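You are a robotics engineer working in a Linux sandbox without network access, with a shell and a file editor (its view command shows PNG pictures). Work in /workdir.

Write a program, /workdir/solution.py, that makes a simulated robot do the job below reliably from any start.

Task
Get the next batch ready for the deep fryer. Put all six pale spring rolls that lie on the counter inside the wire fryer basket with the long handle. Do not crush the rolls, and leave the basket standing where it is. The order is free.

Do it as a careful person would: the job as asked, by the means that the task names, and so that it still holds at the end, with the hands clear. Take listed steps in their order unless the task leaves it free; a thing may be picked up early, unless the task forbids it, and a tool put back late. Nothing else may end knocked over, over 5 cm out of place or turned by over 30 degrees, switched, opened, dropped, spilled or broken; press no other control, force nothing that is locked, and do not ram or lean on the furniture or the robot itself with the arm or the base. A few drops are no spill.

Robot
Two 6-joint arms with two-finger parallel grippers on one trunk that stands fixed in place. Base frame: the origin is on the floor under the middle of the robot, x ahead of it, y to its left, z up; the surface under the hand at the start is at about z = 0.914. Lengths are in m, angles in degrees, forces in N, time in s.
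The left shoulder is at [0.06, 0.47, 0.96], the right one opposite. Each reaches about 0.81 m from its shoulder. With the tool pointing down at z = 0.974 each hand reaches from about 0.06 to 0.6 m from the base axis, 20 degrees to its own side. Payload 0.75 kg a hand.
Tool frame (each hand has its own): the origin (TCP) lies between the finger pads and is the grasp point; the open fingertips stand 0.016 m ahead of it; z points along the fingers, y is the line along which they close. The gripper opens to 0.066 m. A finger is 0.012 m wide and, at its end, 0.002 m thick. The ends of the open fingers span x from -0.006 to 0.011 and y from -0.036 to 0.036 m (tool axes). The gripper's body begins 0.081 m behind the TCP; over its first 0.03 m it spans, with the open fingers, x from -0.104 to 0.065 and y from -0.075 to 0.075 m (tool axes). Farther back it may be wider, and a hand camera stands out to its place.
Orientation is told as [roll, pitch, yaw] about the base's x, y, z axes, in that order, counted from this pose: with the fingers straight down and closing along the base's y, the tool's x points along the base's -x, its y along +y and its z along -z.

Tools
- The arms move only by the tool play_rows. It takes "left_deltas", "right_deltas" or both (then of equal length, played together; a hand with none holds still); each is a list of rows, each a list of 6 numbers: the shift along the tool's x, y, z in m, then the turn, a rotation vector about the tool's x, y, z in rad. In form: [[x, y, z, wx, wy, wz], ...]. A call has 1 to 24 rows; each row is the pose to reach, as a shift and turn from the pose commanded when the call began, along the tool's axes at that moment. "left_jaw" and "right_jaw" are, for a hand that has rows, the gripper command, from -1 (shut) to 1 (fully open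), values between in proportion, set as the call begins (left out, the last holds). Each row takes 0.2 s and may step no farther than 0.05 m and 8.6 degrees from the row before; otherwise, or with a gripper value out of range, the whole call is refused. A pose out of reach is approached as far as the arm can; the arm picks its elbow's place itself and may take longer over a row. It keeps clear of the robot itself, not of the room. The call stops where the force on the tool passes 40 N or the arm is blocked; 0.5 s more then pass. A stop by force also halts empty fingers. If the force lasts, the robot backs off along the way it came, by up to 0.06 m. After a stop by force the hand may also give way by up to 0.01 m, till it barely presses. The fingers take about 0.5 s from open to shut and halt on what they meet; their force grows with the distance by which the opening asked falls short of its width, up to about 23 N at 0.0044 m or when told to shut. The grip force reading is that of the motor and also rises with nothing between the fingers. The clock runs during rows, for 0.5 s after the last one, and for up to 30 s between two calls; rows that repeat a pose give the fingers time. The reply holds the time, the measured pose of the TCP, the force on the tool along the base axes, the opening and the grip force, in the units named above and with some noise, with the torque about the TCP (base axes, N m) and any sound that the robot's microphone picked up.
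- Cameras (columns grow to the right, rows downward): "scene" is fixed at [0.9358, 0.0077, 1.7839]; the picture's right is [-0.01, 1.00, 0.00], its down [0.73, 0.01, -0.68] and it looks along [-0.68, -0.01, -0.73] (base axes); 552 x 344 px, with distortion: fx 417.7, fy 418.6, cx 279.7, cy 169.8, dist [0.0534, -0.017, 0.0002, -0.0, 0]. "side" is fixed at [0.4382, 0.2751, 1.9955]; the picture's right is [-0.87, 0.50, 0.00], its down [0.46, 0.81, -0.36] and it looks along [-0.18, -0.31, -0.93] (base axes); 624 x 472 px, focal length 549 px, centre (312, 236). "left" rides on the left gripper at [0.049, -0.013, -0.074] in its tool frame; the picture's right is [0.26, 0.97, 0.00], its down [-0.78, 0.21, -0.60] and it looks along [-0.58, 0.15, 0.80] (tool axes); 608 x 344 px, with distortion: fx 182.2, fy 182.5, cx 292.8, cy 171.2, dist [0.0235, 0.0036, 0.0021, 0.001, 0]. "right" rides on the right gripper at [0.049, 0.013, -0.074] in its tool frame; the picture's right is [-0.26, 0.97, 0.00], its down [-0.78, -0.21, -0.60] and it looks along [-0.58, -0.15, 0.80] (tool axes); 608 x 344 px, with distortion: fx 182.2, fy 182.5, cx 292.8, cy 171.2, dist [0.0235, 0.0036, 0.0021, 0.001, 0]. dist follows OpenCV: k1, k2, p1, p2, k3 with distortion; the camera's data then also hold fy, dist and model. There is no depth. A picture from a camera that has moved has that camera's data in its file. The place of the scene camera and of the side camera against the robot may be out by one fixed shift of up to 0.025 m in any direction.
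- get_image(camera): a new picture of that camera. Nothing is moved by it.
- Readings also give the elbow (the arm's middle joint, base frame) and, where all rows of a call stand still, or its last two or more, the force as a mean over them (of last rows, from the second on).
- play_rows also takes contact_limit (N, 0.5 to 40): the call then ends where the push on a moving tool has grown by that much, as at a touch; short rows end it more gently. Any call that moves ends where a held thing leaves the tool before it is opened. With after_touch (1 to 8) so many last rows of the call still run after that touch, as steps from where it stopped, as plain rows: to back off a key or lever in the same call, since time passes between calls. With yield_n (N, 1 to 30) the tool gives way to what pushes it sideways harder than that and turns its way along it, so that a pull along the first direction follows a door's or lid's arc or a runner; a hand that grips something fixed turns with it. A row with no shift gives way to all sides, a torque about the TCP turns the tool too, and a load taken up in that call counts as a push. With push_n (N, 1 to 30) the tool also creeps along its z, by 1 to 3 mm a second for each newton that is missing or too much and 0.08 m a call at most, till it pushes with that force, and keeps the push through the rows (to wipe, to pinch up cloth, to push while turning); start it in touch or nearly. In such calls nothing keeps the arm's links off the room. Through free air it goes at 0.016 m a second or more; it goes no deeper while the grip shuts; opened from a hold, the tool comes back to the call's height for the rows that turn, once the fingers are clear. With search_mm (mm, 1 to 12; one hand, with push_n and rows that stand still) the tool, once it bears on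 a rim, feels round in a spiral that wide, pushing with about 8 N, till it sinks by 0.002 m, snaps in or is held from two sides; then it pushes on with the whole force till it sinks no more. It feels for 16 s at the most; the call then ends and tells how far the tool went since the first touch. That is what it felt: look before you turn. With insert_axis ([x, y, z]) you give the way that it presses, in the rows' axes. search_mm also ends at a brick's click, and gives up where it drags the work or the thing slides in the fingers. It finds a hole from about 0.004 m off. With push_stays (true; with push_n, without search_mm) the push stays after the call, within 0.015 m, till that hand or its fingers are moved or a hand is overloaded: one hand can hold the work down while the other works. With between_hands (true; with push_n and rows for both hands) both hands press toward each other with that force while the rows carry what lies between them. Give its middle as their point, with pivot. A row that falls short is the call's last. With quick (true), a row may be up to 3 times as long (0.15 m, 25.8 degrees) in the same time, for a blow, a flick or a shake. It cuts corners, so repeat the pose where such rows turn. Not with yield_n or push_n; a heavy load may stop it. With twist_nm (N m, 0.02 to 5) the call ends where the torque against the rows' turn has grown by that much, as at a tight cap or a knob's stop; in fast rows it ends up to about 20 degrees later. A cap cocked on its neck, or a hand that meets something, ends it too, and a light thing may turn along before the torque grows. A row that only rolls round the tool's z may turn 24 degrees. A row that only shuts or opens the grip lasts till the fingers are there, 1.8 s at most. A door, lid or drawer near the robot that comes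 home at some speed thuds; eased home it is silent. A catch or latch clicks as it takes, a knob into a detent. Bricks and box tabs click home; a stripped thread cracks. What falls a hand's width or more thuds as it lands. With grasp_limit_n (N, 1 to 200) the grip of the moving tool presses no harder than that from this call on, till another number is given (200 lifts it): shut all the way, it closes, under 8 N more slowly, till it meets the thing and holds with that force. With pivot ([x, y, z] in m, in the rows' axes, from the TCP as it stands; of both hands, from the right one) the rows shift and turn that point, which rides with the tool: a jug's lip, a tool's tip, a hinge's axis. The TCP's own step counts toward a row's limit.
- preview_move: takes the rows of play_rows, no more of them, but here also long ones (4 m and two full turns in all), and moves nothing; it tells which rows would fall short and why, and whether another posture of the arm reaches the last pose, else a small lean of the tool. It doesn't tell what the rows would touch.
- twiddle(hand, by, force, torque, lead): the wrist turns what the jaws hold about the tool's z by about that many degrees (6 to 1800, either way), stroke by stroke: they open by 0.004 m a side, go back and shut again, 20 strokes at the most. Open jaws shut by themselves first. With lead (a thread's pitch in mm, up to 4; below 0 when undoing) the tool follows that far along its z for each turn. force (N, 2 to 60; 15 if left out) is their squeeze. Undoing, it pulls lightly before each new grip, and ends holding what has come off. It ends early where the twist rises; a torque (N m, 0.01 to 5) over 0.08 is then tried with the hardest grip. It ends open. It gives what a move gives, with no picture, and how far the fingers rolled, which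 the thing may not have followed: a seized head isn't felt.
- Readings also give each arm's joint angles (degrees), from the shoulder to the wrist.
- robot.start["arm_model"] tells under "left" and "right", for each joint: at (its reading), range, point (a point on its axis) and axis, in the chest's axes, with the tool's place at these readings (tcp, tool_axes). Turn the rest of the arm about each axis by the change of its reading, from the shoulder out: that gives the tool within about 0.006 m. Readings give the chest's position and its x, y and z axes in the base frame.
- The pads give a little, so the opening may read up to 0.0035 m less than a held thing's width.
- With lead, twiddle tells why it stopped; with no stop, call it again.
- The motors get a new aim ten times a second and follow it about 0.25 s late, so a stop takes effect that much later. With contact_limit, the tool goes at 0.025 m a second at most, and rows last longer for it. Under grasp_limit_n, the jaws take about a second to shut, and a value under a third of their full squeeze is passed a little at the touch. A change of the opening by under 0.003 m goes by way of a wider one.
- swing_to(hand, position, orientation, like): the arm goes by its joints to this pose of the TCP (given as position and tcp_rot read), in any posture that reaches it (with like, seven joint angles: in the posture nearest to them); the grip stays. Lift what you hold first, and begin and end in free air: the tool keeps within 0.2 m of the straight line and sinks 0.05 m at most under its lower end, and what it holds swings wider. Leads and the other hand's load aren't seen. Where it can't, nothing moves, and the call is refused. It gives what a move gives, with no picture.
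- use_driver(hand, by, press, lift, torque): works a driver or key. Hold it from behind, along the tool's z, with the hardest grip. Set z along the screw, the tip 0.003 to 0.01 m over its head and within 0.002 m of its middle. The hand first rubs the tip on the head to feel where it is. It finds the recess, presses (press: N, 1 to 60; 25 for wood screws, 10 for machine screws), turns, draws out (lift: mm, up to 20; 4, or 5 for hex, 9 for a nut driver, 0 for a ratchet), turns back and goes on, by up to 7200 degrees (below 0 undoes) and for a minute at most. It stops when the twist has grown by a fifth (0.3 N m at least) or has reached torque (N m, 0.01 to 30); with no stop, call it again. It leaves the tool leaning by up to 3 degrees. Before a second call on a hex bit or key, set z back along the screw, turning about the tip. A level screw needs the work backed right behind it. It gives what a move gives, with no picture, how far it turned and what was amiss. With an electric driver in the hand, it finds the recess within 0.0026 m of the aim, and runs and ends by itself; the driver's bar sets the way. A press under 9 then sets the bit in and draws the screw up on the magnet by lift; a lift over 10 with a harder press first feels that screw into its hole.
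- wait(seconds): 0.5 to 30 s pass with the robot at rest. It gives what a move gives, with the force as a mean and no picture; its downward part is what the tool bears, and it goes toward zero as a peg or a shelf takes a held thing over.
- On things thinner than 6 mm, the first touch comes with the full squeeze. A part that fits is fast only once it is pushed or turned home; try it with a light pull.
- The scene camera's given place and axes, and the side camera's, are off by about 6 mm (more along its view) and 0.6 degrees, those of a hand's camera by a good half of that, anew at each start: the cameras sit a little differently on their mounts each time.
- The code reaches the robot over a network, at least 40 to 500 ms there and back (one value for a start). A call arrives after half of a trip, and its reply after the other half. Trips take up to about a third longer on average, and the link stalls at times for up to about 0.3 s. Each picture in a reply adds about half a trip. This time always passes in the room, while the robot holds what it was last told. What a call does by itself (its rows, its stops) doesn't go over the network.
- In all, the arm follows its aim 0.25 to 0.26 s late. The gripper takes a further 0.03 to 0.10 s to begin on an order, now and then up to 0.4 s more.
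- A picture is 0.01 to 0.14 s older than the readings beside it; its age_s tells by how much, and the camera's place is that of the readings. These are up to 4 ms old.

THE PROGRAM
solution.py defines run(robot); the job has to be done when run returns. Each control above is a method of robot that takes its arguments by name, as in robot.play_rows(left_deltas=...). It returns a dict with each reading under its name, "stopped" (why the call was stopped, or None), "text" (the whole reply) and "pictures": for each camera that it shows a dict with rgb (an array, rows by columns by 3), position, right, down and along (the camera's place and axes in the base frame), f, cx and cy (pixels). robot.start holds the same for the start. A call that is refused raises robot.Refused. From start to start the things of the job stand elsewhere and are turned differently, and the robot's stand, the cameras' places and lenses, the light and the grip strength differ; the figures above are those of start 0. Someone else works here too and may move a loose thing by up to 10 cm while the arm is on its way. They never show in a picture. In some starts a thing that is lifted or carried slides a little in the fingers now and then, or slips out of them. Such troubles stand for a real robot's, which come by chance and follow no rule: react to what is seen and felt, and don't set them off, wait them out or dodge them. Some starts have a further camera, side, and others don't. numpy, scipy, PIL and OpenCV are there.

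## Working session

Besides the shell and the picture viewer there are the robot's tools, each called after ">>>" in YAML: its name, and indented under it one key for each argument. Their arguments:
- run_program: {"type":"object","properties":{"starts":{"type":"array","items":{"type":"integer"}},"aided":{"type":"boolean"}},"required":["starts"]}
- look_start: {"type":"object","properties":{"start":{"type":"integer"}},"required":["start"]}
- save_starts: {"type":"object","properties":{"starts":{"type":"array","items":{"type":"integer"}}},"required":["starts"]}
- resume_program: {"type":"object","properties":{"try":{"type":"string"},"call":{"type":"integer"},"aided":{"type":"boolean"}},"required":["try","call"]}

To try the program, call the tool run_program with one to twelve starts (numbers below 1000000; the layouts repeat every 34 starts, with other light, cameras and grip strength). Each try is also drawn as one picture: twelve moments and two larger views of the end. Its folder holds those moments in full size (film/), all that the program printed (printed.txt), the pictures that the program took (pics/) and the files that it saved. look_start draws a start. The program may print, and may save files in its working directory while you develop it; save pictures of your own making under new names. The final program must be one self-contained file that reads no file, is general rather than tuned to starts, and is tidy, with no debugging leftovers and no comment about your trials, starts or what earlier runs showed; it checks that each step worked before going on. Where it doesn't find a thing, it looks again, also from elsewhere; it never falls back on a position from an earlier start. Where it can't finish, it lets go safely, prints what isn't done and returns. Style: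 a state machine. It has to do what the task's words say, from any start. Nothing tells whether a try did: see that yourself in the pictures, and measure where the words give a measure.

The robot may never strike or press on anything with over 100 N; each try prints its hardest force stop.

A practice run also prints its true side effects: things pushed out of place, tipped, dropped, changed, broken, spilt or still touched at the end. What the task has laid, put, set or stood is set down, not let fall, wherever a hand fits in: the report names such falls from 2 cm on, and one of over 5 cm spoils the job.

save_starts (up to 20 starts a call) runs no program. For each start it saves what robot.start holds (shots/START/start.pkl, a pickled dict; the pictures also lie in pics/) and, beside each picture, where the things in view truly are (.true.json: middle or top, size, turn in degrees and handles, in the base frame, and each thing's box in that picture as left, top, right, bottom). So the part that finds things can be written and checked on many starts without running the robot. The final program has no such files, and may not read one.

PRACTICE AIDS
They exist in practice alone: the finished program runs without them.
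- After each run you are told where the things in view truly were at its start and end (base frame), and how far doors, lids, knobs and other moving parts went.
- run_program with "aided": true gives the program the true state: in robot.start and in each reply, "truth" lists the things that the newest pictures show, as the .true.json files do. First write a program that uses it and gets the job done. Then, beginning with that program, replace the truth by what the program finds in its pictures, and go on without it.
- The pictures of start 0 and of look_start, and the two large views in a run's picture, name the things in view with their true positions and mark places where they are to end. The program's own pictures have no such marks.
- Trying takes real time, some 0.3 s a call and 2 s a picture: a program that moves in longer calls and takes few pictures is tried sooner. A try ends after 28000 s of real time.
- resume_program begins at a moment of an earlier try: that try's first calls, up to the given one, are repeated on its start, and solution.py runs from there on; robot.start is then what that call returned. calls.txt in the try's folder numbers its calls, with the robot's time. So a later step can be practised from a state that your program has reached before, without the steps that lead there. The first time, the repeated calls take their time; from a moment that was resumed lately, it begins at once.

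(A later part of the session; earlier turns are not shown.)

```bash
cd /workdir && sed -n 1240,1590p solution.py
```

```text
        if (np.abs(self.basket.local(roll.centre)[:2]) < HALF).all():
            self.laid.append(roll)
            self.stop_short = 1.5

    def sight_roll(self, within):
        """Look for the chosen roll with the hand camera, at most so far from where it was; None if it is not there."""
        view, old = self.arm.look(), self.plan.roll
        near = [roll for roll in self.note_close(self.arm, view) if old.distance(roll.centre) < within]
        signs = view.signs(np.maximum(view.basket_outline(self.basket), self.arm.fingers()))
        near.sort(key=lambda roll: old.distance(roll.centre))
        for guess in [old, *near] if old.exact else [*near, old]:
            roll = trace_roll(view, signs, guess, self.rng)
            if stands_out(view, signs, roll):
                heading = old.heading + (roll.heading - old.heading + 90) % 180 - 90
                self.plan.roll = Roll(roll.centre, heading, exact=True)
                self.remember(self.plan.roll)
                return self.plan.roll
        return None

    # Deciding

    def use(self, arm):
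        """Make this the working arm; the other waits at its home."""
        if self.arm not in (None, arm):
            self.arm.travel(self.arm.home, self.basket)
        self.arm = arm

    def arms_by_distance(self, point):
        return sorted(self.arms, key=lambda arm: np.linalg.norm(point - SHOULDER[arm.side]))

    def failures(self, roll):
        return sum(other.distance(roll.centre) < 0.015 for other in self.setbacks)

    def clear_rolls(self):
        return [roll for roll in self.waiting if roll.score > CLEAR_SCORE]

    def candidates(self):
        """The rolls that are worth a try; first those of the arm that has the farther way into the basket."""
        def urgency(roll):
            reach = np.linalg.norm(self.basket.origin - SHOULDER[self.arms_by_distance(roll.centre)[0].side])
            return self.failures(roll), -reach, -self.basket.gap(roll.spine()).min()

        rolls = [roll for roll in self.clear_rolls() if self.failures(roll) < MAX_SETBACKS]
        return sorted(rolls, key=urgency) if self.set_downs < ROLL_COUNT else []

    def grasp_planner(self, arm, roll):
        others = [other for other in self.waiting if other.distance(roll.centre) > 0.015]
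        return GraspPlanner(arm.model, roll, self.basket, self.counter.crowding(others))

    def plan_for(self, roll):
        """The best plan for a roll: straight into the basket, or by way of the counter and the other arm."""
        plans = []
        for arm in self.arms_by_distance(roll.centre):
            planner = SetDownPlanner(arm.model, arm.margin, self.basket, self.laid)
            place, cost = planner.with_grasp(self.grasp_planner(arm, roll), self.rng)
            plans.append(Plan(cost, arm, roll, place[6:], place=place))
            if cost < EASY_COST:
                return plans[-1]
        taker, giver = self.arms_by_distance(self.basket.origin)
        if giver is plans[0].arm and all(other.distance(roll.centre) > 0.03 for other in self.relayed):
            spots = self.counter.free_spots(self.waiting, self.basket)
            cost, hold, spot = relay_spot(self.grasp_planner(giver, roll), taker.model, spots, self.rng)
            plans.append(Plan(cost + RELAY_COST, giver, roll, hold, spot=spot))
        return min(plans, key=lambda plan: plan.cost)

    # States

    def find_basket(self):
        """Search the fixed cameras' pictures for the basket, and then the hand cameras'."""
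        self.calibrated, self.calibrations = False, self.calibrations + 1
        if self.calibrations > MAX_CALIBRATIONS:
            return State.FINISH
        self.use(None)
        sightings = [search_basket(camera.look(), self.rng) for camera in self.cameras]
        good = [sighting for sighting in sightings if sighting.share > BASKET_SHARE]
        for arm, share in [(arm, share) for arm in self.arms for share in (0.0, 0.5)]:
            if not good:
                view = self.look_at(arm, 1.5 * PATCH + [0.45, share * SHOULDER[arm.side][1], COUNTER_Z])
                good = [sighting for sighting in [search_basket(view, self.rng)] if sighting.share > BASKET_SHARE]
        if not good:
            return State.FIND_BASKET
        best = max(good, key=lambda sighting: sighting.found).basket
        good = [sighting for sighting in good if np.linalg.norm(sighting.origin - best.origin) < 0.08]
        self.move_basket(Basket(*np.mean([sighting.origin[:2] for sighting in good], 0), best.heading))
        for camera, sighting in zip(self.cameras, sightings):
            if sighting in good:
                camera.register(sighting, self.basket)
        return State.CALIBRATE

    def calibrate(self):
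        """Look at the basket from several poses of each arm: that tells its place and the arms' errors."""
        sightings, basket = [], self.basket
        for arm in self.arms_by_distance(basket.origin):
            self.use(arm)
            choices = arm.viewpoints(basket.wires(), 0.16, self.rng)
            visited, taken = [arm.home], 0
            while taken < 5 and len(visited) < 10:
                novelty = np.linalg.norm((choices[:, None] - visited) / [12, 20, 30, 35, 30, 90], axis=2).min(1)
                visited.append(choices[novelty.argmax()])
                arm.travel(visited[-1], basket)
                view = arm.look()
                arm.brightest = np.maximum(arm.brightest, view.shade)
                turns, shifts, tries = [(3, 0.02, 12), (3, 0.015, 6), (1.5, 0.008, 4)][min(taken, 2)]
                sighting = Sighting(view, basket, arm.pose()[0], turns, shifts, self.rng, tries)
                if sighting.share > 0.48:
                    sightings.append((arm, sighting))
                    basket, misfits = fit_arms(self.arms, sightings, self.basket)
                    if max(misfits) > 2.5 and taken >= 2:
                        del sightings[int(np.argmax(misfits))]
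                        basket, misfits = fit_arms(self.arms, sightings, self.basket)
                taken = sum(owner is arm for owner, _ in sightings)
            if taken < 4:
                return State.FIND_BASKET
        self.use(None)
        views = {camera: camera.look() for camera in self.cameras}
        if self.basket_moved(views):
            return State.FIND_BASKET
        self.move_basket(basket)
        self.calibrated = True
        for camera, view in views.items():
            camera.register(Sighting(view, basket, basket.origin, 0.6, 0.015, self.rng, 5), basket)
            view.position, view.axes = camera.pose
            self.counter.add(view, view.basket_outline(basket))
        for arm, sighting in sightings:
            sighting.view.position, sighting.view.axes = arm.camera(sighting.view.joints, arm.model)
            self.note_close(arm, sighting.view)
        return State.LOOK

    def look(self):
        """See with the fixed cameras whether the basket is still in its place, and where rolls lie now."""
        views = {camera: camera.look() for camera in self.cameras}
        if self.basket_moved(views):
            return State.INSPECT
        for view in views.values():
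            self.note(view)
        return State.CHOOSE

    def choose(self):
        """Pick the next roll and plan its way."""
        plans = []
        for roll in self.candidates():
            if all(plan.cost > FAIR_COST for plan in plans):
                plans.append(self.plan_for(roll))
        if not plans:
            return State.SEARCH
        self.plan = min(plans, key=lambda plan: plan.cost)
        if self.plan.cost > UNSAFE:
            self.setbacks += [plan.roll for plan in plans] * 2
            return State.CHOOSE
        self.use(self.plan.arm)
        return State.APPROACH

    def search(self):
        """No roll is in sight: look again with the arms out of the way, and if one is missing, from close by."""
        self.use(None)
        if self.set_downs < ROLL_COUNT:
            for camera in self.cameras:
                self.note(camera.look())
        faint = [roll.centre for roll in sorted(self.waiting, key=lambda roll: -roll.score)[:3]]
        around = [(-0.17, 0), (0, 0.17), (0.2, 0.12), (0, 0.36), (0, -0.17), (0.2, -0.12), (0, -0.36)]
        for middle in faint + [self.basket.world(np.array([u, v, 0])) for u, v in around]:
            if not self.candidates() and self.set_downs < ROLL_COUNT:
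                arm = self.arms_by_distance(middle)[0]
                self.note_close(arm, self.look_at(arm, middle + PATCH, 0.05))
        return State.CHOOSE if self.candidates() else State.FINISH

    def aim(self, ends):
        """Choose the way to take the planned roll as it now lies; returns the tool's pose and the way's cost."""
        planner = self.grasp_planner(self.arm, self.plan.roll)
        ways, costs, _ = planner.best([self.plan.hold], ends)
        self.plan.way = ways[0]
        return *planner.pose(ways[0]), costs[0]

    def approach(self):
        """Bring the open hand over the roll, until its camera shows the roll lined up with the fingers."""
        arm, plan = self.arm, self.plan
        position, frame, expected = self.aim((0, 1))
        for _ in range(3):
            guessed = not plan.roll.exact
            arm.travel(arm.model.joints(position - STAND_OFF * frame[:, 2], frame)[0], self.basket)
            if not self.sight_roll(0.045):
                break
            (position, frame, cost), (here, axes) = self.aim([plan.way[0]]), arm.pose()
            if guessed and cost > expected + 0.02:
                return State.CHOOSE
            if cost > UNSAFE:
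                break
            if np.linalg.norm(position - STAND_OFF * frame[:, 2] - here) < 0.025 and np.trace(axes.T @ frame) > 2.95:
                return State.INSPECT if self.basket_moved() else State.GRASP
        self.setbacks.append(plan.roll)
        return State.LOOK

    def grasp(self):
        """Go down round the roll, close gently on it, and lift it."""
        arm, plan = self.arm, self.plan
        position, frame = self.grasp_planner(arm, plan.roll).pose(plan.way)
        for tolerance in (0.005, 0.006, 0.008):
            if abs(min(arm.width, 0.062) - plan.way[2]) > 0.003:
                arm.jaw(plan.way[2])
            arm.straight(position - 0.055 * frame[:, 2], frame)
            arm.straight(position - 0.03 * frame[:, 2], frame)
            aimed, seen = plan.roll, self.sight_roll(0.025)
            if not seen:
                break
            aside, along = aimed.distance(seen.spine()[2:-2]).max(), abs((seen.centre - aimed.centre) @ aimed.along)
            if aside < tolerance and along < 0.01:
                self.pinch(position, frame)
                break
            *pose, cost = self.aim([plan.way[0]])
            if cost > UNSAFE:
                break
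            position, frame = pose
        arm.straight(position - 0.06 * frame[:, 2], frame)
        if arm.held:
            return State.LAY_ASIDE if plan.spot else State.CARRY
        arm.jaw(FULL_OPENING)
        self.setbacks.append(plan.roll)
        return State.LOOK

    def pinch(self, position, frame):
        """The last of the way down, and the grip; the fingers open again unless they stop at a roll's width."""
        arm, roll, way = self.arm, self.plan.roll, self.plan.way
        arm.straight(position - 0.012 * frame[:, 2], frame, 0.012)
        arm.straight(position - 0.003 * UP, frame, 0.008, learn=False)
        arm.close()
        if HELD_WIDTHS[0] < arm.width < HELD_WIDTHS[1]:
            here, axes = arm.pose()
            arm.held = Held(arm, (roll.centre - here) @ axes, (1 - 2 * way[0]) * roll.along @ axes)
            self.waiting = [other for other in self.waiting if other.distance(roll.centre) > 0.015]
            self.counter.vacate(roll)
        else:
            arm.jaw(way[2])

    def check_hold(self):
        """See that the roll is still in the fingers; returns how far it has slid."""
        if self.arm.width < HELD_WIDTHS[0]:
            raise Stopped("the roll has slipped out")
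        return self.arm.held.follow(self.rng)

    def carry(self):
        """Bring the roll over its place, until it has stayed still in the fingers and the basket on the counter."""
        arm, plan = self.arm, self.plan
        for _ in range(4):
            planner = SetDownPlanner(arm.model, arm.margin, self.basket, self.laid, arm.held.middle())
            plan.place, cost = planner.with_hold([arm.held.at[2], 0], plan.place, self.rng)
            if cost > UNSAFE:
                self.setbacks.append(plan.roll)
                return State.LAY_ASIDE
            position, frame, centre, _ = (values[0] for values in planner.pose(plan.place[None]))
            plan.lying = Roll(centre, plan.place[2] + self.basket.heading)
            plan.goal = arm.model.joints(position, frame)[0]
            arm.travel(plan.goal + arm.headroom(plan.goal[None], self.basket)[0] * RAISE, self.basket)
            if self.check_hold() < 0.006:
                break
        moved = self.basket_moved()
        if plan.detours < (MAX_DETOURS if moved else moved is None):
            plan.detours += 1
            return State.INSPECT
        return State.SET_DOWN

    def set_down(self):
        """Lower the roll to its place, open the fingers a little, and leave the basket the way they came."""
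        arm, goal, hover = self.arm, self.plan.goal, self.arm.joints
        for rise in (6.5, 3.8, 1.6):
            arm.follow([goal + min(rise, (goal - hover)[1]) * RAISE], 0.02)
        arm.follow([goal + self.stop_short * RAISE], 0.008, learn=False)
        arm.jaw(RELEASE_OPENING)
        arm.held = None
        self.laid.append(self.plan.lying)
        self.set_downs += 1
        self.released += 1
        arm.rise(3, 0.015)
        arm.rise((arm.joints - hover)[1], 0.03)
        arm.jaw(FULL_OPENING)
        return State.INSPECT

    def lay_aside(self):
        """Lay the held roll on the counter: at the spot planned for it, or else where it lay."""
        arm, spot = self.arm, self.plan.spot or self.plan.roll
        planner = self.grasp_planner(arm, spot)
        for _ in range(3):
            way = planner.best([arm.held.hold()])[0][0]
            position, frame = planner.pose(way)
            position = position + UP * (0.002 + over(ROLL_Z - (position + frame @ arm.held.middle())[2], 0))
            arm.travel(arm.model.joints(position - STAND_OFF * frame[:, 2], frame)[0], self.basket)
            if self.check_hold() < 0.006:
                break
        for back in (0.055, 0.03, 0.012):
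            arm.straight(position - back * frame[:, 2], frame)
        arm.straight(position, frame, 0.008, learn=False)
        arm.jaw(way[2])
        arm.held = None
        self.remember(spot)
        self.relayed.append(spot)
        arm.straight(position - STAND_OFF * frame[:, 2], frame)
        arm.jaw(FULL_OPENING)
        return State.LOOK if self.calibrated else State.FIND_BASKET

    def inspect(self):
        """Look into the basket from above: measure where it stands and how the rolls lie in it."""
        for attempt in range(3):
            stays = self.arm and (self.arm.held or not attempt)
            arm = self.arm if stays else self.arms_by_distance(self.guess.origin)[0]
            floor = np.vstack([self.guess.corners(0, 0.01), self.guess.world(PATCH)])
            view = self.look_at(arm, self.guess.wires()) if arm.held else self.look_at(arm, floor, 0.03)
            seen = Sighting(view, self.guess, self.guess.origin, [0.4, 0.4, 2], [0.008, 0.008, 0.002], self.rng)
            if seen.share > 0.55:
                if seen.basket.distance(self.basket) > (0.013 if self.guess is self.basket else 0.007):
                    self.move_basket(seen.basket)
                self.guess = self.basket
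                if arm.held:
                    return State.CARRY if self.plan.place is not None else State.LAY_ASIDE
                most = min(self.released, ROLL_COUNT - len(self.clear_rolls()))
                self.laid = survey(view, arm.fingers(), self.basket, self.laid, most, self.rng)
                self.set_downs = min(self.set_downs, len(self.laid))
                self.note_close(arm, view)
                return State.LOOK
            other = search_basket(view, self.rng)
            if other.share > BASKET_SHARE and other.found > seen.found:
                self.guess = other.basket
        self.calibrated = False
        return State.LAY_ASIDE if self.arm.held else State.FIND_BASKET

    def recover(self):
        """After a move was cut short: rise clear of everything and see what the hand holds."""
        arm = self.arm
        if arm:
            carried = arm.held and arm.held.roll()
            arm.rise(arm.headroom(arm.joints[None], self.basket)[0] + 1, 0.02)
            if carried and arm.width > HELD_WIDTHS[0]:
                self.check_hold()
                return State.INSPECT
            if carried:
                self.note_fall(carried)
            arm.held = None
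            arm.jaw(FULL_OPENING)
        return State.INSPECT if self.calibrated else State.FIND_BASKET

    def finish(self):
        """Lay down a roll that is still held, and take the arm home."""
        if self.arm and self.arm.held:
            self.lay_aside()
        self.use(None)
        return State.DONE


def run(robot):
    Job(robot).run()
```

>>> run_program:
  starts: [200943,520903,320832,291339,795069,151666,312461,117724,147556,277562,688929,571724]

```text
start 200943: the program ran to its end; ended at 468 s after 206 calls; force stops 0; side effects: none; picture: runs/035_start200943/film.png
truly, at the start (base frame, m): spring roll middle [0.534, -0.27, 0.926], turned -130.0 degrees; fryer basket top [0.488, 0.019, 0.918], turned 89.0 degrees; spring roll middle [0.467, -0.13, 0.925], turned -173.0 degrees; spring roll middle [0.416, -0.275, 0.926], turned 85.0 degrees; spring roll middle [0.546, 0.18, 0.926], turned 16.0 degrees; spring roll middle [0.464, 0.21, 0.926], turned -92.0 degrees; spring roll middle [0.361, 0.204, 0.927], turned -24.0 degrees; tea towel middle [0.449, 0.41, 0.917], its own corners [[0.354, 0.272, 0.915], [0.36, 0.271, 0.917], [0.36, 0.281, 0.918], [0.357, 0.283, 0.919]], 26% lying open; trivet middle [0.49, 0.72, 0.923], turned -90.0 degrees; raw chicken nugget middle [0.65, -0.47, 0.933], turned -89.0 degrees; kitchen scale tare button middle [0.619, 0.275, 0.933], slid to -0.0 (shut 0.0, open 0.002)
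truly, at the end (base frame, m): spring roll middle [0.543, 0.028, 0.93], turned -94.0 degrees; fryer basket top [0.488, 0.019, 0.918], turned 89.0 degrees; spring roll middle [0.53, 0.034, 0.948], turned -94.0 degrees; spring roll middle [0.508, 0.027, 0.93], turned 86.0 degrees; spring roll middle [0.479, 0.034, 0.931], turned 89.0 degrees; spring roll middle [0.5, 0.01, 0.954], turned -89.0 degrees; spring roll middle [0.447, 0.01, 0.931], turned -91.0 degrees; tea towel middle [0.449, 0.41, 0.917], its own corners [[0.354, 0.272, 0.915], [0.36, 0.271, 0.917], [0.36, 0.281, 0.918], [0.357, 0.283, 0.919]], 26% lying open; trivet middle [0.49, 0.72, 0.923], turned -90.0 degrees; raw chicken nugget middle [0.65, -0.47, 0.933], turned -89.0 degrees; kitchen scale tare button middle [0.619, 0.275, 0.933], slid to -0.0 (shut 0.0, open 0.002)
truly, parts that move: kitchen scale tare button slides from 0 (shut) to 2 (open) mm: -0 at the start, -0 to -0 on the way, -0 at the end; left cupboard door turns from 0 (shut) to 108 (open) degrees: 0 at the start, 0 to 0 on the way, 0 at the end
Done: 6 rolls are in the basket.

start 520903: the program ran to its end; ended at 430 s after 203 calls; force stops 0; side effects: spring roll was let fall 3 cm into its place; picture: runs/035_start520903/film.png
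truly, at the start (base frame, m): spring roll middle [0.585, -0.224, 0.926], turned 80.0 degrees; fryer basket top [0.491, 0.015, 0.918], turned 87.0 degrees; spring roll middle [0.559, -0.127, 0.925], turned 170.0 degrees; spring roll middle [0.441, -0.226, 0.926], turned -80.0 degrees; spring roll middle [0.611, 0.191, 0.926], turned 158.0 degrees; spring roll middle [0.513, 0.231, 0.926], turned 98.0 degrees; spring roll middle [0.434, 0.192, 0.927], turned -111.0 degrees; tea towel middle [0.499, 0.46, 0.917], its own corners [[0.404, 0.322, 0.915], [0.41, 0.321, 0.917], [0.41, 0.331, 0.918], [0.407, 0.333, 0.919]], 26% lying open; trivet middle [0.54, 0.77, 0.923], turned -90.0 degrees
truly, at the end (base frame, m): spring roll middle [0.528, 0.006, 0.947], turned 87.0 degrees; fryer basket top [0.491, 0.015, 0.918], turned 87.0 degrees; spring roll middle [0.508, 0.021, 0.93], turned -94.0 degrees; spring roll middle [0.55, 0.021, 0.93], turned -93.0 degrees; spring roll middle [0.467, -0.023, 0.942], turned 32.0 degrees; spring roll middle [0.478, 0.043, 0.946], turned 144.0 degrees; spring roll middle [0.578, -0.019, 0.931], turned 85.0 degrees; tea towel middle [0.499, 0.46, 0.917], its own corners [[0.404, 0.322, 0.915], [0.41, 0.321, 0.917], [0.41, 0.331, 0.918], [0.407, 0.333, 0.919]], 26% lying open
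truly, parts that move: kitchen scale tare button slides from 0 (shut) to 2 (open) mm: -0 at the start, -0 to -0 on the way, -0 at the end; right cupboard door turns from 0 (shut) to 108 (open) degrees: 0 at the start, 0 to 0 on the way, 0 at the end; left cupboard door turns from 0 (shut) to 108 (open) degrees: 0 at the start, 0 to 0 on the way, 0 at the end
Done: 6 rolls are in the basket.

start 320832: the program ran to its end; ended at 376 s after 204 calls; force stops 0; side effects: none; picture: runs/035_start320832/film.png
truly, at the start (base frame, m): spring roll middle [0.583, -0.129, 0.926], turned 19.0 degrees; fryer basket top [0.44, 0.05, 0.918], turned 90.0 degrees; spring roll middle [0.442, -0.091, 0.925], turned 167.0 degrees; spring roll middle [0.46, -0.24, 0.926], turned 105.0 degrees; spring roll middle [0.578, 0.212, 0.926], turned -59.0 degrees; spring roll middle [0.462, 0.266, 0.926], turned 15.0 degrees; spring roll middle [0.318, 0.264, 0.927], turned -76.0 degrees; tea towel middle [0.399, 0.46, 0.917], its own corners [[0.304, 0.322, 0.915], [0.31, 0.321, 0.917], [0.31, 0.331, 0.918], [0.307, 0.333, 0.919]], 26% lying open; kitchen scale tare button middle [0.569, 0.325, 0.933], slid to -0.0 (shut 0.0, open 0.002); raw chicken nugget middle [0.6, -0.42, 0.933], turned -89.0 degrees; trivet middle [0.44, 0.77, 0.923], turned -90.0 degrees; raw chicken nugget middle [0.642, -0.454, 0.933], turned -93.0 degrees; raw chicken nugget middle [0.642, -0.386, 0.933], turned 94.0 degrees; kitchen scale middle [0.655, 0.38, 0.923], turned -90.0 degrees; dinner plate middle [0.665, -0.42, 0.926], turned -90.0 degrees
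truly, at the end (base frame, m): spring roll middle [0.467, 0.063, 0.93], turned 93.0 degrees; fryer basket top [0.44, 0.05, 0.918], turned 90.0 degrees; spring roll middle [0.486, 0.068, 0.947], turned 88.0 degrees; spring roll middle [0.504, 0.065, 0.93], turned 84.0 degrees; spring roll middle [0.458, 0.045, 0.953], turned -88.0 degrees; spring roll middle [0.414, 0.048, 0.93], turned -88.0 degrees; spring roll middle [0.441, 0.057, 0.933], turned -88.0 degrees; tea towel middle [0.399, 0.46, 0.917], its own corners [[0.304, 0.322, 0.915], [0.31, 0.321, 0.917], [0.31, 0.331, 0.918], [0.307, 0.333, 0.919]], 26% lying open; kitchen scale tare button middle [0.569, 0.325, 0.933], slid to -0.0 (shut 0.0, open 0.002); raw chicken nugget middle [0.6, -0.42, 0.933], turned -89.0 degrees; trivet middle [0.44, 0.77, 0.923], turned -90.0 degrees; raw chicken nugget middle [0.642, -0.454, 0.933], turned -93.0 degrees; raw chicken nugget middle [0.642, -0.386, 0.933], turned 94.0 degrees; kitchen scale middle [0.655, 0.38, 0.923], turned -90.0 degrees; dinner plate middle [0.665, -0.42, 0.926], turned -90.0 degrees
truly, parts that move: kitchen scale tare button slides from 0 (shut) to 2 (open) mm: -0 at the start, -0 to -0 on the way, -0 at the end
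Done: 6 rolls are in the basket.

start 291339: the program ran to its end; ended at 436 s after 216 calls; force stops 0; side effects: none; picture: runs/035_start291339/film.png
truly, at the start (base frame, m): spring roll middle [0.458, -0.31, 0.926], turned 1.0 degrees; fryer basket top [0.401, -0.049, 0.918], turned 96.0 degrees; spring roll middle [0.543, -0.222, 0.925], turned -96.0 degrees; spring roll middle [0.457, -0.216, 0.926], turned 53.0 degrees; spring roll middle [0.539, 0.184, 0.926], turned 85.0 degrees; spring roll middle [0.372, 0.247, 0.926], turned -174.0 degrees; spring roll middle [0.373, 0.142, 0.927], turned 30.0 degrees; tea towel middle [0.449, 0.41, 0.917], its own corners [[0.354, 0.272, 0.915], [0.36, 0.271, 0.917], [0.36, 0.281, 0.918], [0.357, 0.283, 0.919]], 26% lying open; trivet middle [0.49, 0.72, 0.923], turned -90.0 degrees; raw chicken nugget middle [0.65, -0.47, 0.933], turned -89.0 degrees; kitchen scale tare button middle [0.619, 0.275, 0.933], slid to -0.0 (shut 0.0, open 0.002)
truly, at the end (base frame, m): spring roll middle [0.468, -0.03, 0.931], turned -84.0 degrees; fryer basket top [0.403, -0.049, 0.918], turned 96.0 degrees; spring roll middle [0.456, -0.048, 0.949], turned 97.0 degrees; spring roll middle [0.414, -0.039, 0.943], turned 99.0 degrees; spring roll middle [0.439, -0.057, 0.93], turned 100.0 degrees; spring roll middle [0.498, -0.043, 0.93], turned -84.0 degrees; spring roll middle [0.391, -0.054, 0.931], turned -82.0 degrees; tea towel middle [0.449, 0.41, 0.917], its own corners [[0.354, 0.272, 0.915], [0.36, 0.271, 0.917], [0.36, 0.281, 0.918], [0.357, 0.283, 0.919]], 26% lying open; trivet middle [0.49, 0.72, 0.923], turned -90.0 degrees; raw chicken nugget middle [0.65, -0.47, 0.933], turned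 -89.0 degrees; kitchen scale tare button middle [0.619, 0.275, 0.933], slid to -0.0 (shut 0.0, open 0.002)
truly, parts that move: kitchen scale tare button slides from 0 (shut) to 2 (open) mm: -0 at the start, -0 to -0 on the way, -0 at the end; left cupboard door turns from 0 (shut) to 108 (open) degrees: 0 at the start, 0 to 0 on the way, 0 at the end
Done: 6 rolls are in the basket.

start 795069: the program ran to its end; ended at 416 s after 211 calls; force stops 0; side effects: spring roll was let fall 3 cm into its place; picture: runs/035_start795069/film.png
truly, at the start (base frame, m): spring roll middle [0.497, -0.242, 0.926], turned 82.0 degrees; fryer basket top [0.502, 0.017, 0.918], turned 91.0 degrees; spring roll middle [0.417, -0.214, 0.925], turned 111.0 degrees; spring roll middle [0.31, -0.209, 0.926], turned 85.0 degrees; spring roll middle [0.618, 0.244, 0.926], turned -9.0 degrees; spring roll middle [0.419, 0.269, 0.926], turned -88.0 degrees; spring roll middle [0.46, 0.167, 0.927], turned 172.0 degrees; tea towel middle [0.399, 0.46, 0.917], its own corners [[0.304, 0.322, 0.915], [0.31, 0.321, 0.917], [0.31, 0.331, 0.918], [0.307, 0.333, 0.919]], 26% lying open; raw chicken nugget middle [0.6, -0.42, 0.933], turned -89.0 degrees; kitchen scale tare button middle [0.569, 0.325, 0.933], slid to -0.0 (shut 0.0, open 0.002); trivet middle [0.44, 0.77, 0.923], turned -90.0 degrees; raw chicken nugget middle [0.642, -0.454, 0.933], turned -93.0 degrees; raw chicken nugget middle [0.642, -0.386, 0.933], turned 94.0 degrees; kitchen scale middle [0.655, 0.38, 0.923], turned -90.0 degrees; dinner plate middle [0.665, -0.42, 0.926], turned -90.0 degrees
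truly, at the end (base frame, m): spring roll middle [0.558, 0.041, 0.93], turned -59.0 degrees; fryer basket top [0.502, 0.017, 0.918], turned 91.0 degrees; spring roll middle [0.49, 0.034, 0.929], turned -100.0 degrees; spring roll middle [0.542, 0.019, 0.943], turned 91.0 degrees; spring roll middle [0.514, 0.007, 0.932], turned -96.0 degrees; spring roll middle [0.45, 0.034, 0.943], turned -21.0 degrees; spring roll middle [0.466, -0.028, 0.945], turned 14.0 degrees; tea towel middle [0.399, 0.46, 0.917], its own corners [[0.304, 0.322, 0.915], [0.31, 0.321, 0.917], [0.31, 0.331, 0.918], [0.307, 0.333, 0.919]], 26% lying open; kitchen scale tare button middle [0.569, 0.325, 0.933], slid to -0.0 (shut 0.0, open 0.002); raw chicken nugget middle [0.6, -0.42, 0.933], turned -89.0 degrees; raw chicken nugget middle [0.642, -0.454, 0.933], turned -93.0 degrees; raw chicken nugget middle [0.642, -0.386, 0.933], turned 94.0 degrees; kitchen scale middle [0.655, 0.38, 0.923], turned -90.0 degrees; dinner plate middle [0.665, -0.42, 0.926], turned -90.0 degrees
truly, parts that move: kitchen scale tare button slides from 0 (shut) to 2 (open) mm: -0 at the start, -0 to -0 on the way, -0 at the end
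Done: 6 rolls are in the basket.

start 151666: the program ran to its end; ended at 450 s after 223 calls; force stops 0; side effects: none; picture: runs/035_start151666/film.png
truly, at the start (base frame, m): spring roll middle [0.507, -0.15, 0.926], turned 4.0 degrees; fryer basket top [0.452, -0.012, 0.918], turned 89.0 degrees; spring roll middle [0.391, -0.307, 0.925], turned -104.0 degrees; spring roll middle [0.343, -0.182, 0.926], turned -67.0 degrees; spring roll middle [0.562, 0.18, 0.926], turned 178.0 degrees; spring roll middle [0.435, 0.252, 0.926], turned 60.0 degrees; spring roll middle [0.31, 0.209, 0.927], turned 72.0 degrees; tea towel middle [0.399, 0.46, 0.917], its own corners [[0.304, 0.322, 0.915], [0.31, 0.321, 0.917], [0.31, 0.331, 0.918], [0.307, 0.333, 0.919]], 26% lying open; raw chicken nugget middle [0.6, -0.42, 0.933], turned -89.0 degrees; kitchen scale tare button middle [0.569, 0.325, 0.933], slid to -0.0 (shut 0.0, open 0.002); trivet middle [0.44, 0.77, 0.923], turned -90.0 degrees; raw chicken nugget middle [0.642, -0.454, 0.933], turned -93.0 degrees; raw chicken nugget middle [0.642, -0.386, 0.933], turned 94.0 degrees; kitchen scale middle [0.655, 0.38, 0.923], turned -90.0 degrees; dinner plate middle [0.665, -0.42, 0.926], turned -90.0 degrees
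truly, at the end (base frame, m): spring roll middle [0.512, -0.008, 0.932], turned 90.0 degrees; fryer basket top [0.452, -0.012, 0.918], turned 89.0 degrees; spring roll middle [0.432, -0.006, 0.929], turned 89.0 degrees; spring roll middle [0.458, -0.013, 0.933], turned -92.0 degrees; spring roll middle [0.487, -0.02, 0.93], turned 90.0 degrees; spring roll middle [0.54, -0.011, 0.93], turned -89.0 degrees; spring roll middle [0.493, -0.013, 0.953], turned 92.0 degrees; tea towel middle [0.399, 0.46, 0.917], its own corners [[0.304, 0.322, 0.915], [0.31, 0.321, 0.917], [0.31, 0.331, 0.918], [0.307, 0.333, 0.919]], 26% lying open; kitchen scale tare button middle [0.569, 0.325, 0.933], slid to -0.0 (shut 0.0, open 0.002); raw chicken nugget middle [0.6, -0.42, 0.933], turned -89.0 degrees; trivet middle [0.44, 0.77, 0.923], turned -90.0 degrees; raw chicken nugget middle [0.642, -0.454, 0.933], turned -93.0 degrees; raw chicken nugget middle [0.642, -0.386, 0.933], turned 94.0 degrees; kitchen scale middle [0.655, 0.38, 0.923], turned -90.0 degrees; dinner plate middle [0.665, -0.42, 0.926], turned -90.0 degrees
truly, parts that move: kitchen scale tare button slides from 0 (shut) to 2 (open) mm: -0 at the start, -0 to -0 on the way, -0 at the end; left cupboard door turns from 0 (shut) to 108 (open) degrees: 0 at the start, 0 to 0 on the way, 0 at the end
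Done: 6 rolls are in the basket.

start 312461: the program ran to its end; ended at 406 s after 206 calls; force stops 0; side effects: none; picture: runs/035_start312461/film.png
truly, at the start (base frame, m): spring roll middle [0.544, -0.177, 0.926], turned 171.0 degrees; fryer basket top [0.44, -0.05, 0.918], turned 90.0 degrees; spring roll middle [0.453, -0.291, 0.925], turned 124.0 degrees; spring roll middle [0.392, -0.411, 0.926], turned -89.0 degrees; spring roll middle [0.515, 0.11, 0.926], turned 93.0 degrees; spring roll middle [0.422, 0.108, 0.926], turned 72.0 degrees; spring roll middle [0.325, 0.101, 0.927], turned -146.0 degrees; tea towel middle [0.399, 0.36, 0.917], its own corners [[0.304, 0.222, 0.915], [0.31, 0.221, 0.917], [0.31, 0.231, 0.918], [0.307, 0.233, 0.919]], 26% lying open; trivet middle [0.44, 0.67, 0.923], turned -90.0 degrees; raw chicken nugget middle [0.6, -0.52, 0.933], turned -89.0 degrees; raw chicken nugget middle [0.642, -0.486, 0.933], turned 94.0 degrees; raw chicken nugget middle [0.642, -0.554, 0.933], turned -93.0 degrees; kitchen scale tare button middle [0.569, 0.225, 0.933], slid to -0.0 (shut 0.0, open 0.002); dinner plate middle [0.665, -0.52, 0.926], turned -90.0 degrees
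truly, at the end (base frame, m): spring roll middle [0.447, -0.063, 0.954], turned 96.0 degrees; fryer basket top [0.44, -0.05, 0.918], turned 90.0 degrees; spring roll middle [0.402, -0.043, 0.929], turned 90.0 degrees; spring roll middle [0.492, -0.039, 0.957], turned -93.0 degrees; spring roll middle [0.481, -0.045, 0.932], turned 67.0 degrees; spring roll middle [0.445, -0.059, 0.93], turned 72.0 degrees; spring roll middle [0.509, -0.068, 0.931], turned 60.0 degrees; tea towel middle [0.399, 0.36, 0.917], its own corners [[0.304, 0.222, 0.915], [0.31, 0.221, 0.917], [0.31, 0.231, 0.918], [0.307, 0.233, 0.919]], 26% lying open; raw chicken nugget middle [0.6, -0.52, 0.933], turned -89.0 degrees; raw chicken nugget middle [0.642, -0.486, 0.933], turned 94.0 degrees; raw chicken nugget middle [0.642, -0.554, 0.933], turned -93.0 degrees; kitchen scale tare button middle [0.569, 0.225, 0.933], slid to -0.0 (shut 0.0, open 0.002); dinner plate middle [0.665, -0.52, 0.926], turned -90.0 degrees
truly, parts that move: kitchen scale tare button slides from 0 (shut) to 2 (open) mm: -0 at the start, -0 to -0 on the way, -0 at the end; left cupboard door turns from 0 (shut) to 108 (open) degrees: 0 at the start, 0 to 0 on the way, 0 at the end
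Done: 6 rolls are in the basket.

start 117724: the program ran to its end; ended at 428 s after 210 calls; force stops 0; side effects: none; picture: runs/035_start117724/film.png
truly, at the start (base frame, m): spring roll middle [0.508, -0.188, 0.926], turned -10.0 degrees; fryer basket top [0.49, -0.05, 0.918], turned 90.0 degrees; spring roll middle [0.466, -0.394, 0.925], turned -57.0 degrees; spring roll middle [0.357, -0.309, 0.926], turned -49.0 degrees; spring roll middle [0.494, 0.172, 0.926], turned -167.0 degrees; spring roll middle [0.532, 0.076, 0.926], turned -3.0 degrees; spring roll middle [0.362, 0.133, 0.927], turned -169.0 degrees; tea towel middle [0.449, 0.36, 0.917], its own corners [[0.354, 0.222, 0.915], [0.36, 0.221, 0.917], [0.36, 0.231, 0.918], [0.357, 0.233, 0.919]], 26% lying open; trivet middle [0.49, 0.67, 0.923], turned -90.0 degrees; raw chicken nugget middle [0.65, -0.52, 0.933], turned -89.0 degrees
truly, at the end (base frame, m): spring roll middle [0.453, -0.047, 0.948], turned -25.0 degrees; fryer basket top [0.49, -0.05, 0.918], turned 90.0 degrees; spring roll middle [0.468, -0.038, 0.929], turned -90.0 degrees; spring roll middle [0.492, -0.055, 0.945], turned 92.0 degrees; spring roll middle [0.545, -0.063, 0.93], turned 93.0 degrees; spring roll middle [0.532, -0.048, 0.953], turned -87.0 degrees; spring roll middle [0.516, -0.062, 0.931], turned 93.0 degrees; tea towel middle [0.449, 0.36, 0.917], its own corners [[0.354, 0.222, 0.915], [0.36, 0.221, 0.917], [0.36, 0.231, 0.918], [0.357, 0.233, 0.919]], 26% lying open; raw chicken nugget middle [0.65, -0.52, 0.933], turned -89.0 degrees
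truly, parts that move: kitchen scale tare button slides from 0 (shut) to 2 (open) mm: -0 at the start, -0 to -0 on the way, -0 at the end; left cupboard door turns from 0 (shut) to 108 (open) degrees: 0 at the start, 0 to 0 on the way, 0 at the end; right cupboard door turns from 0 (shut) to 108 (open) degrees: 0 at the start, 0 to 0 on the way, 0 at the end
Done: 6 rolls are in the basket.

start 147556: the program ran to its end; ended at 403 s after 196 calls; force stops 0; side effects: none; picture: runs/035_start147556/film.png
truly, at the start (base frame, m): spring roll middle [0.448, -0.132, 0.926], turned -3.0 degrees; fryer basket top [0.469, 0.024, 0.918], turned 96.0 degrees; spring roll middle [0.433, -0.346, 0.925], turned 5.0 degrees; spring roll middle [0.474, -0.247, 0.926], turned -144.0 degrees; spring roll middle [0.594, 0.196, 0.926], turned 175.0 degrees; spring roll middle [0.449, 0.211, 0.926], turned -87.0 degrees; spring roll middle [0.358, 0.211, 0.927], turned 130.0 degrees; tea towel middle [0.449, 0.41, 0.917], its own corners [[0.354, 0.272, 0.915], [0.36, 0.271, 0.917], [0.36, 0.281, 0.918], [0.357, 0.283, 0.919]], 26% lying open; trivet middle [0.49, 0.72, 0.923], turned -90.0 degrees; raw chicken nugget middle [0.65, -0.47, 0.933], turned -89.0 degrees; kitchen scale tare button middle [0.619, 0.275, 0.933], slid to -0.0 (shut 0.0, open 0.002)
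truly, at the end (base frame, m): spring roll middle [0.564, 0.06, 0.929], turned 95.0 degrees; fryer basket top [0.469, 0.024, 0.918], turned 96.0 degrees; spring roll middle [0.529, 0.046, 0.93], turned 85.0 degrees; spring roll middle [0.499, 0.039, 0.93], turned -95.0 degrees; spring roll middle [0.437, 0.023, 0.93], turned 91.0 degrees; spring roll middle [0.466, 0.029, 0.932], turned 89.0 degrees; spring roll middle [0.533, 0.022, 0.953], turned 98.0 degrees; tea towel middle [0.449, 0.41, 0.917], its own corners [[0.354, 0.272, 0.915], [0.36, 0.271, 0.917], [0.36, 0.281, 0.918], [0.357, 0.283, 0.919]], 26% lying open; trivet middle [0.49, 0.72, 0.923], turned -90.0 degrees; raw chicken nugget middle [0.65, -0.47, 0.933], turned -89.0 degrees; kitchen scale tare button middle [0.619, 0.275, 0.933], slid to -0.0 (shut 0.0, open 0.002)
truly, parts that move: kitchen scale tare button slides from 0 (shut) to 2 (open) mm: -0 at the start, -0 to -0 on the way, -0 at the end; left cupboard door turns from 0 (shut) to 108 (open) degrees: 0 at the start, 0 to 0 on the way, 0 at the end
Done: 6 rolls are in the basket.

start 277562: the program ran to its end; ended at 454 s after 205 calls; force stops 0; side effects: none; picture: runs/035_start277562/film.png
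truly, at the start (base frame, m): spring roll middle [0.543, -0.149, 0.926], turned -84.0 degrees; fryer basket top [0.39, 0.0, 0.918], turned 90.0 degrees; spring roll middle [0.379, -0.28, 0.925], turned 74.0 degrees; spring roll middle [0.279, -0.325, 0.926], turned 134.0 degrees; spring roll middle [0.545, 0.139, 0.926], turned -18.0 degrees; spring roll middle [0.427, 0.16, 0.926], turned -34.0 degrees; spring roll middle [0.286, 0.172, 0.927], turned -65.0 degrees; tea towel middle [0.349, 0.41, 0.917], its own corners [[0.254, 0.272, 0.915], [0.26, 0.271, 0.917], [0.26, 0.281, 0.918], [0.257, 0.283, 0.919]], 26% lying open; raw chicken nugget middle [0.55, -0.47, 0.933], turned -89.0 degrees; trivet middle [0.39, 0.72, 0.923], turned -90.0 degrees; kitchen scale tare button middle [0.519, 0.275, 0.933], slid to -0.0 (shut 0.0, open 0.002); raw chicken nugget middle [0.592, -0.504, 0.933], turned -93.0 degrees; raw chicken nugget middle [0.592, -0.436, 0.933], turned 94.0 degrees; dinner plate middle [0.615, -0.47, 0.926], turned -90.0 degrees; kitchen scale middle [0.605, 0.33, 0.923], turned -90.0 degrees; raw chicken nugget middle [0.641, -0.505, 0.932], turned 87.0 degrees
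truly, at the end (base frame, m): spring roll middle [0.475, 0.008, 0.93], turned 94.0 degrees; fryer basket top [0.39, 0.0, 0.918], turned 90.0 degrees; spring roll middle [0.362, 0.01, 0.929], turned 90.0 degrees; spring roll middle [0.42, 0.007, 0.93], turned 93.0 degrees; spring roll middle [0.448, 0.004, 0.932], turned -86.0 degrees; spring roll middle [0.387, -0.012, 0.934], turned -90.0 degrees; spring roll middle [0.405, -0.011, 0.954], turned -89.0 degrees; tea towel middle [0.349, 0.41, 0.917], its own corners [[0.254, 0.272, 0.915], [0.26, 0.271, 0.917], [0.26, 0.281, 0.918], [0.257, 0.283, 0.919]], 26% lying open; raw chicken nugget middle [0.55, -0.47, 0.933], turned -89.0 degrees; trivet middle [0.39, 0.72, 0.923], turned -90.0 degrees; kitchen scale tare button middle [0.519, 0.275, 0.933], slid to -0.0 (shut 0.0, open 0.002); raw chicken nugget middle [0.592, -0.504, 0.933], turned -93.0 degrees; raw chicken nugget middle [0.592, -0.436, 0.933], turned 94.0 degrees; dinner plate middle [0.615, -0.47, 0.926], turned -90.0 degrees; kitchen scale middle [0.605, 0.33, 0.923], turned -90.0 degrees; raw chicken nugget middle [0.641, -0.505, 0.932], turned 87.0 degrees
truly, parts that move: kitchen scale tare button slides from 0 (shut) to 2 (open) mm: -0 at the start, -0 to -0 on the way, -0 at the end
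Done: 6 rolls are in the basket.

start 688929: the program ran to its end; ended at 410 s after 203 calls; force stops 0; side effects: none; picture: runs/035_start688929/film.png
truly, at the start (base frame, m): spring roll middle [0.57, -0.118, 0.926], turned 164.0 degrees; fryer basket top [0.447, 0.051, 0.918], turned 88.0 degrees; spring roll middle [0.377, -0.281, 0.925], turned -5.0 degrees; spring roll middle [0.405, -0.175, 0.926], turned -141.0 degrees; spring roll middle [0.481, 0.215, 0.926], turned -81.0 degrees; spring roll middle [0.42, 0.26, 0.926], turned -90.0 degrees; spring roll middle [0.356, 0.251, 0.927], turned 62.0 degrees; tea towel middle [0.399, 0.46, 0.917], its own corners [[0.304, 0.322, 0.915], [0.31, 0.321, 0.917], [0.31, 0.331, 0.918], [0.307, 0.333, 0.919]], 26% lying open; raw chicken nugget middle [0.6, -0.42, 0.933], turned -89.0 degrees; kitchen scale tare button middle [0.569, 0.325, 0.933], slid to -0.0 (shut 0.0, open 0.002); trivet middle [0.44, 0.77, 0.923], turned -90.0 degrees; raw chicken nugget middle [0.642, -0.454, 0.933], turned -93.0 degrees; raw chicken nugget middle [0.642, -0.386, 0.933], turned 94.0 degrees; kitchen scale middle [0.655, 0.38, 0.923], turned -90.0 degrees; dinner plate middle [0.665, -0.42, 0.926], turned -90.0 degrees
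truly, at the end (base frame, m): spring roll middle [0.506, 0.052, 0.95], turned -94.0 degrees; fryer basket top [0.447, 0.051, 0.918], turned 88.0 degrees; spring roll middle [0.52, 0.062, 0.929], turned 85.0 degrees; spring roll middle [0.489, 0.062, 0.93], turned -94.0 degrees; spring roll middle [0.459, 0.048, 0.93], turned -94.0 degrees; spring roll middle [0.43, 0.05, 0.931], turned -94.0 degrees; spring roll middle [0.394, 0.066, 0.931], turned 87.0 degrees; tea towel middle [0.399, 0.46, 0.917], its own corners [[0.304, 0.322, 0.915], [0.31, 0.321, 0.917], [0.31, 0.331, 0.918], [0.307, 0.333, 0.919]], 26% lying open; kitchen scale tare button middle [0.569, 0.325, 0.933], slid to -0.0 (shut 0.0, open 0.002); raw chicken nugget middle [0.6, -0.42, 0.933], turned -89.0 degrees; trivet middle [0.44, 0.77, 0.923], turned -90.0 degrees; raw chicken nugget middle [0.642, -0.454, 0.933], turned -93.0 degrees; raw chicken nugget middle [0.642, -0.386, 0.933], turned 94.0 degrees; kitchen scale middle [0.655, 0.38, 0.923], turned -90.0 degrees; dinner plate middle [0.665, -0.42, 0.926], turned -90.0 degrees
truly, parts that move: kitchen scale tare button slides from 0 (shut) to 2 (open) mm: -0 at the start, -0 to -0 on the way, -0 at the end; left cupboard door turns from 0 (shut) to 108 (open) degrees: 0 at the start, 0 to 0 on the way, 0 at the end
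Done: 6 rolls are in the basket.

start 571724: the program ran to its end; ended at 476 s after 210 calls; force stops 0; side effects: none; picture: runs/035_start571724/film.png
truly, at the start (base frame, m): spring roll middle [0.549, -0.16, 0.926], turned 56.0 degrees; fryer basket top [0.39, 0.0, 0.918], turned 90.0 degrees; spring roll middle [0.425, -0.222, 0.925], turned 126.0 degrees; spring roll middle [0.289, -0.334, 0.926], turned 30.0 degrees; spring roll middle [0.469, 0.179, 0.926], turned 42.0 degrees; spring roll middle [0.372, 0.187, 0.926], turned 85.0 degrees; spring roll middle [0.272, 0.216, 0.927], turned -159.0 degrees; tea towel middle [0.349, 0.41, 0.917], its own corners [[0.254, 0.272, 0.915], [0.26, 0.271, 0.917], [0.26, 0.281, 0.918], [0.257, 0.283, 0.919]], 26% lying open; raw chicken nugget middle [0.55, -0.47, 0.933], turned -89.0 degrees; trivet middle [0.39, 0.72, 0.923], turned -90.0 degrees; kitchen scale tare button middle [0.519, 0.275, 0.933], slid to -0.0 (shut 0.0, open 0.002); raw chicken nugget middle [0.592, -0.436, 0.933], turned 94.0 degrees; raw chicken nugget middle [0.592, -0.504, 0.933], turned -93.0 degrees; dinner plate middle [0.615, -0.47, 0.926], turned -90.0 degrees; kitchen scale middle [0.605, 0.33, 0.923], turned -90.0 degrees; raw chicken nugget middle [0.641, -0.505, 0.932], turned 87.0 degrees
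truly, at the end (base frame, m): spring roll middle [0.447, -0.014, 0.947], turned -90.0 degrees; fryer basket top [0.39, 0.0, 0.918], turned 90.0 degrees; spring roll middle [0.464, 0.015, 0.929], turned -89.0 degrees; spring roll middle [0.336, -0.009, 0.93], turned -89.0 degrees; spring roll middle [0.378, -0.01, 0.93], turned 91.0 degrees; spring roll middle [0.401, 0.004, 0.945], turned -91.0 degrees; spring roll middle [0.425, -0.008, 0.931], turned 88.0 degrees; tea towel middle [0.349, 0.41, 0.917], its own corners [[0.254, 0.272, 0.915], [0.26, 0.271, 0.917], [0.26, 0.281, 0.918], [0.257, 0.283, 0.919]], 26% lying open; raw chicken nugget middle [0.55, -0.47, 0.933], turned -89.0 degrees; trivet middle [0.39, 0.72, 0.923], turned -90.0 degrees; kitchen scale tare button middle [0.519, 0.275, 0.933], slid to -0.0 (shut 0.0, open 0.002); raw chicken nugget middle [0.592, -0.436, 0.933], turned 94.0 degrees; raw chicken nugget middle [0.592, -0.504, 0.933], turned -93.0 degrees; dinner plate middle [0.615, -0.47, 0.926], turned -90.0 degrees; raw chicken nugget middle [0.641, -0.505, 0.932], turned 87.0 degrees; kitchen scale middle [0.605, 0.33, 0.923], turned -90.0 degrees
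truly, parts that move: kitchen scale tare button slides from 0 (shut) to 2 (open) mm: -0 at the start, -0 to -0 on the way, -0 at the end
Done: 6 rolls are in the basket.
```

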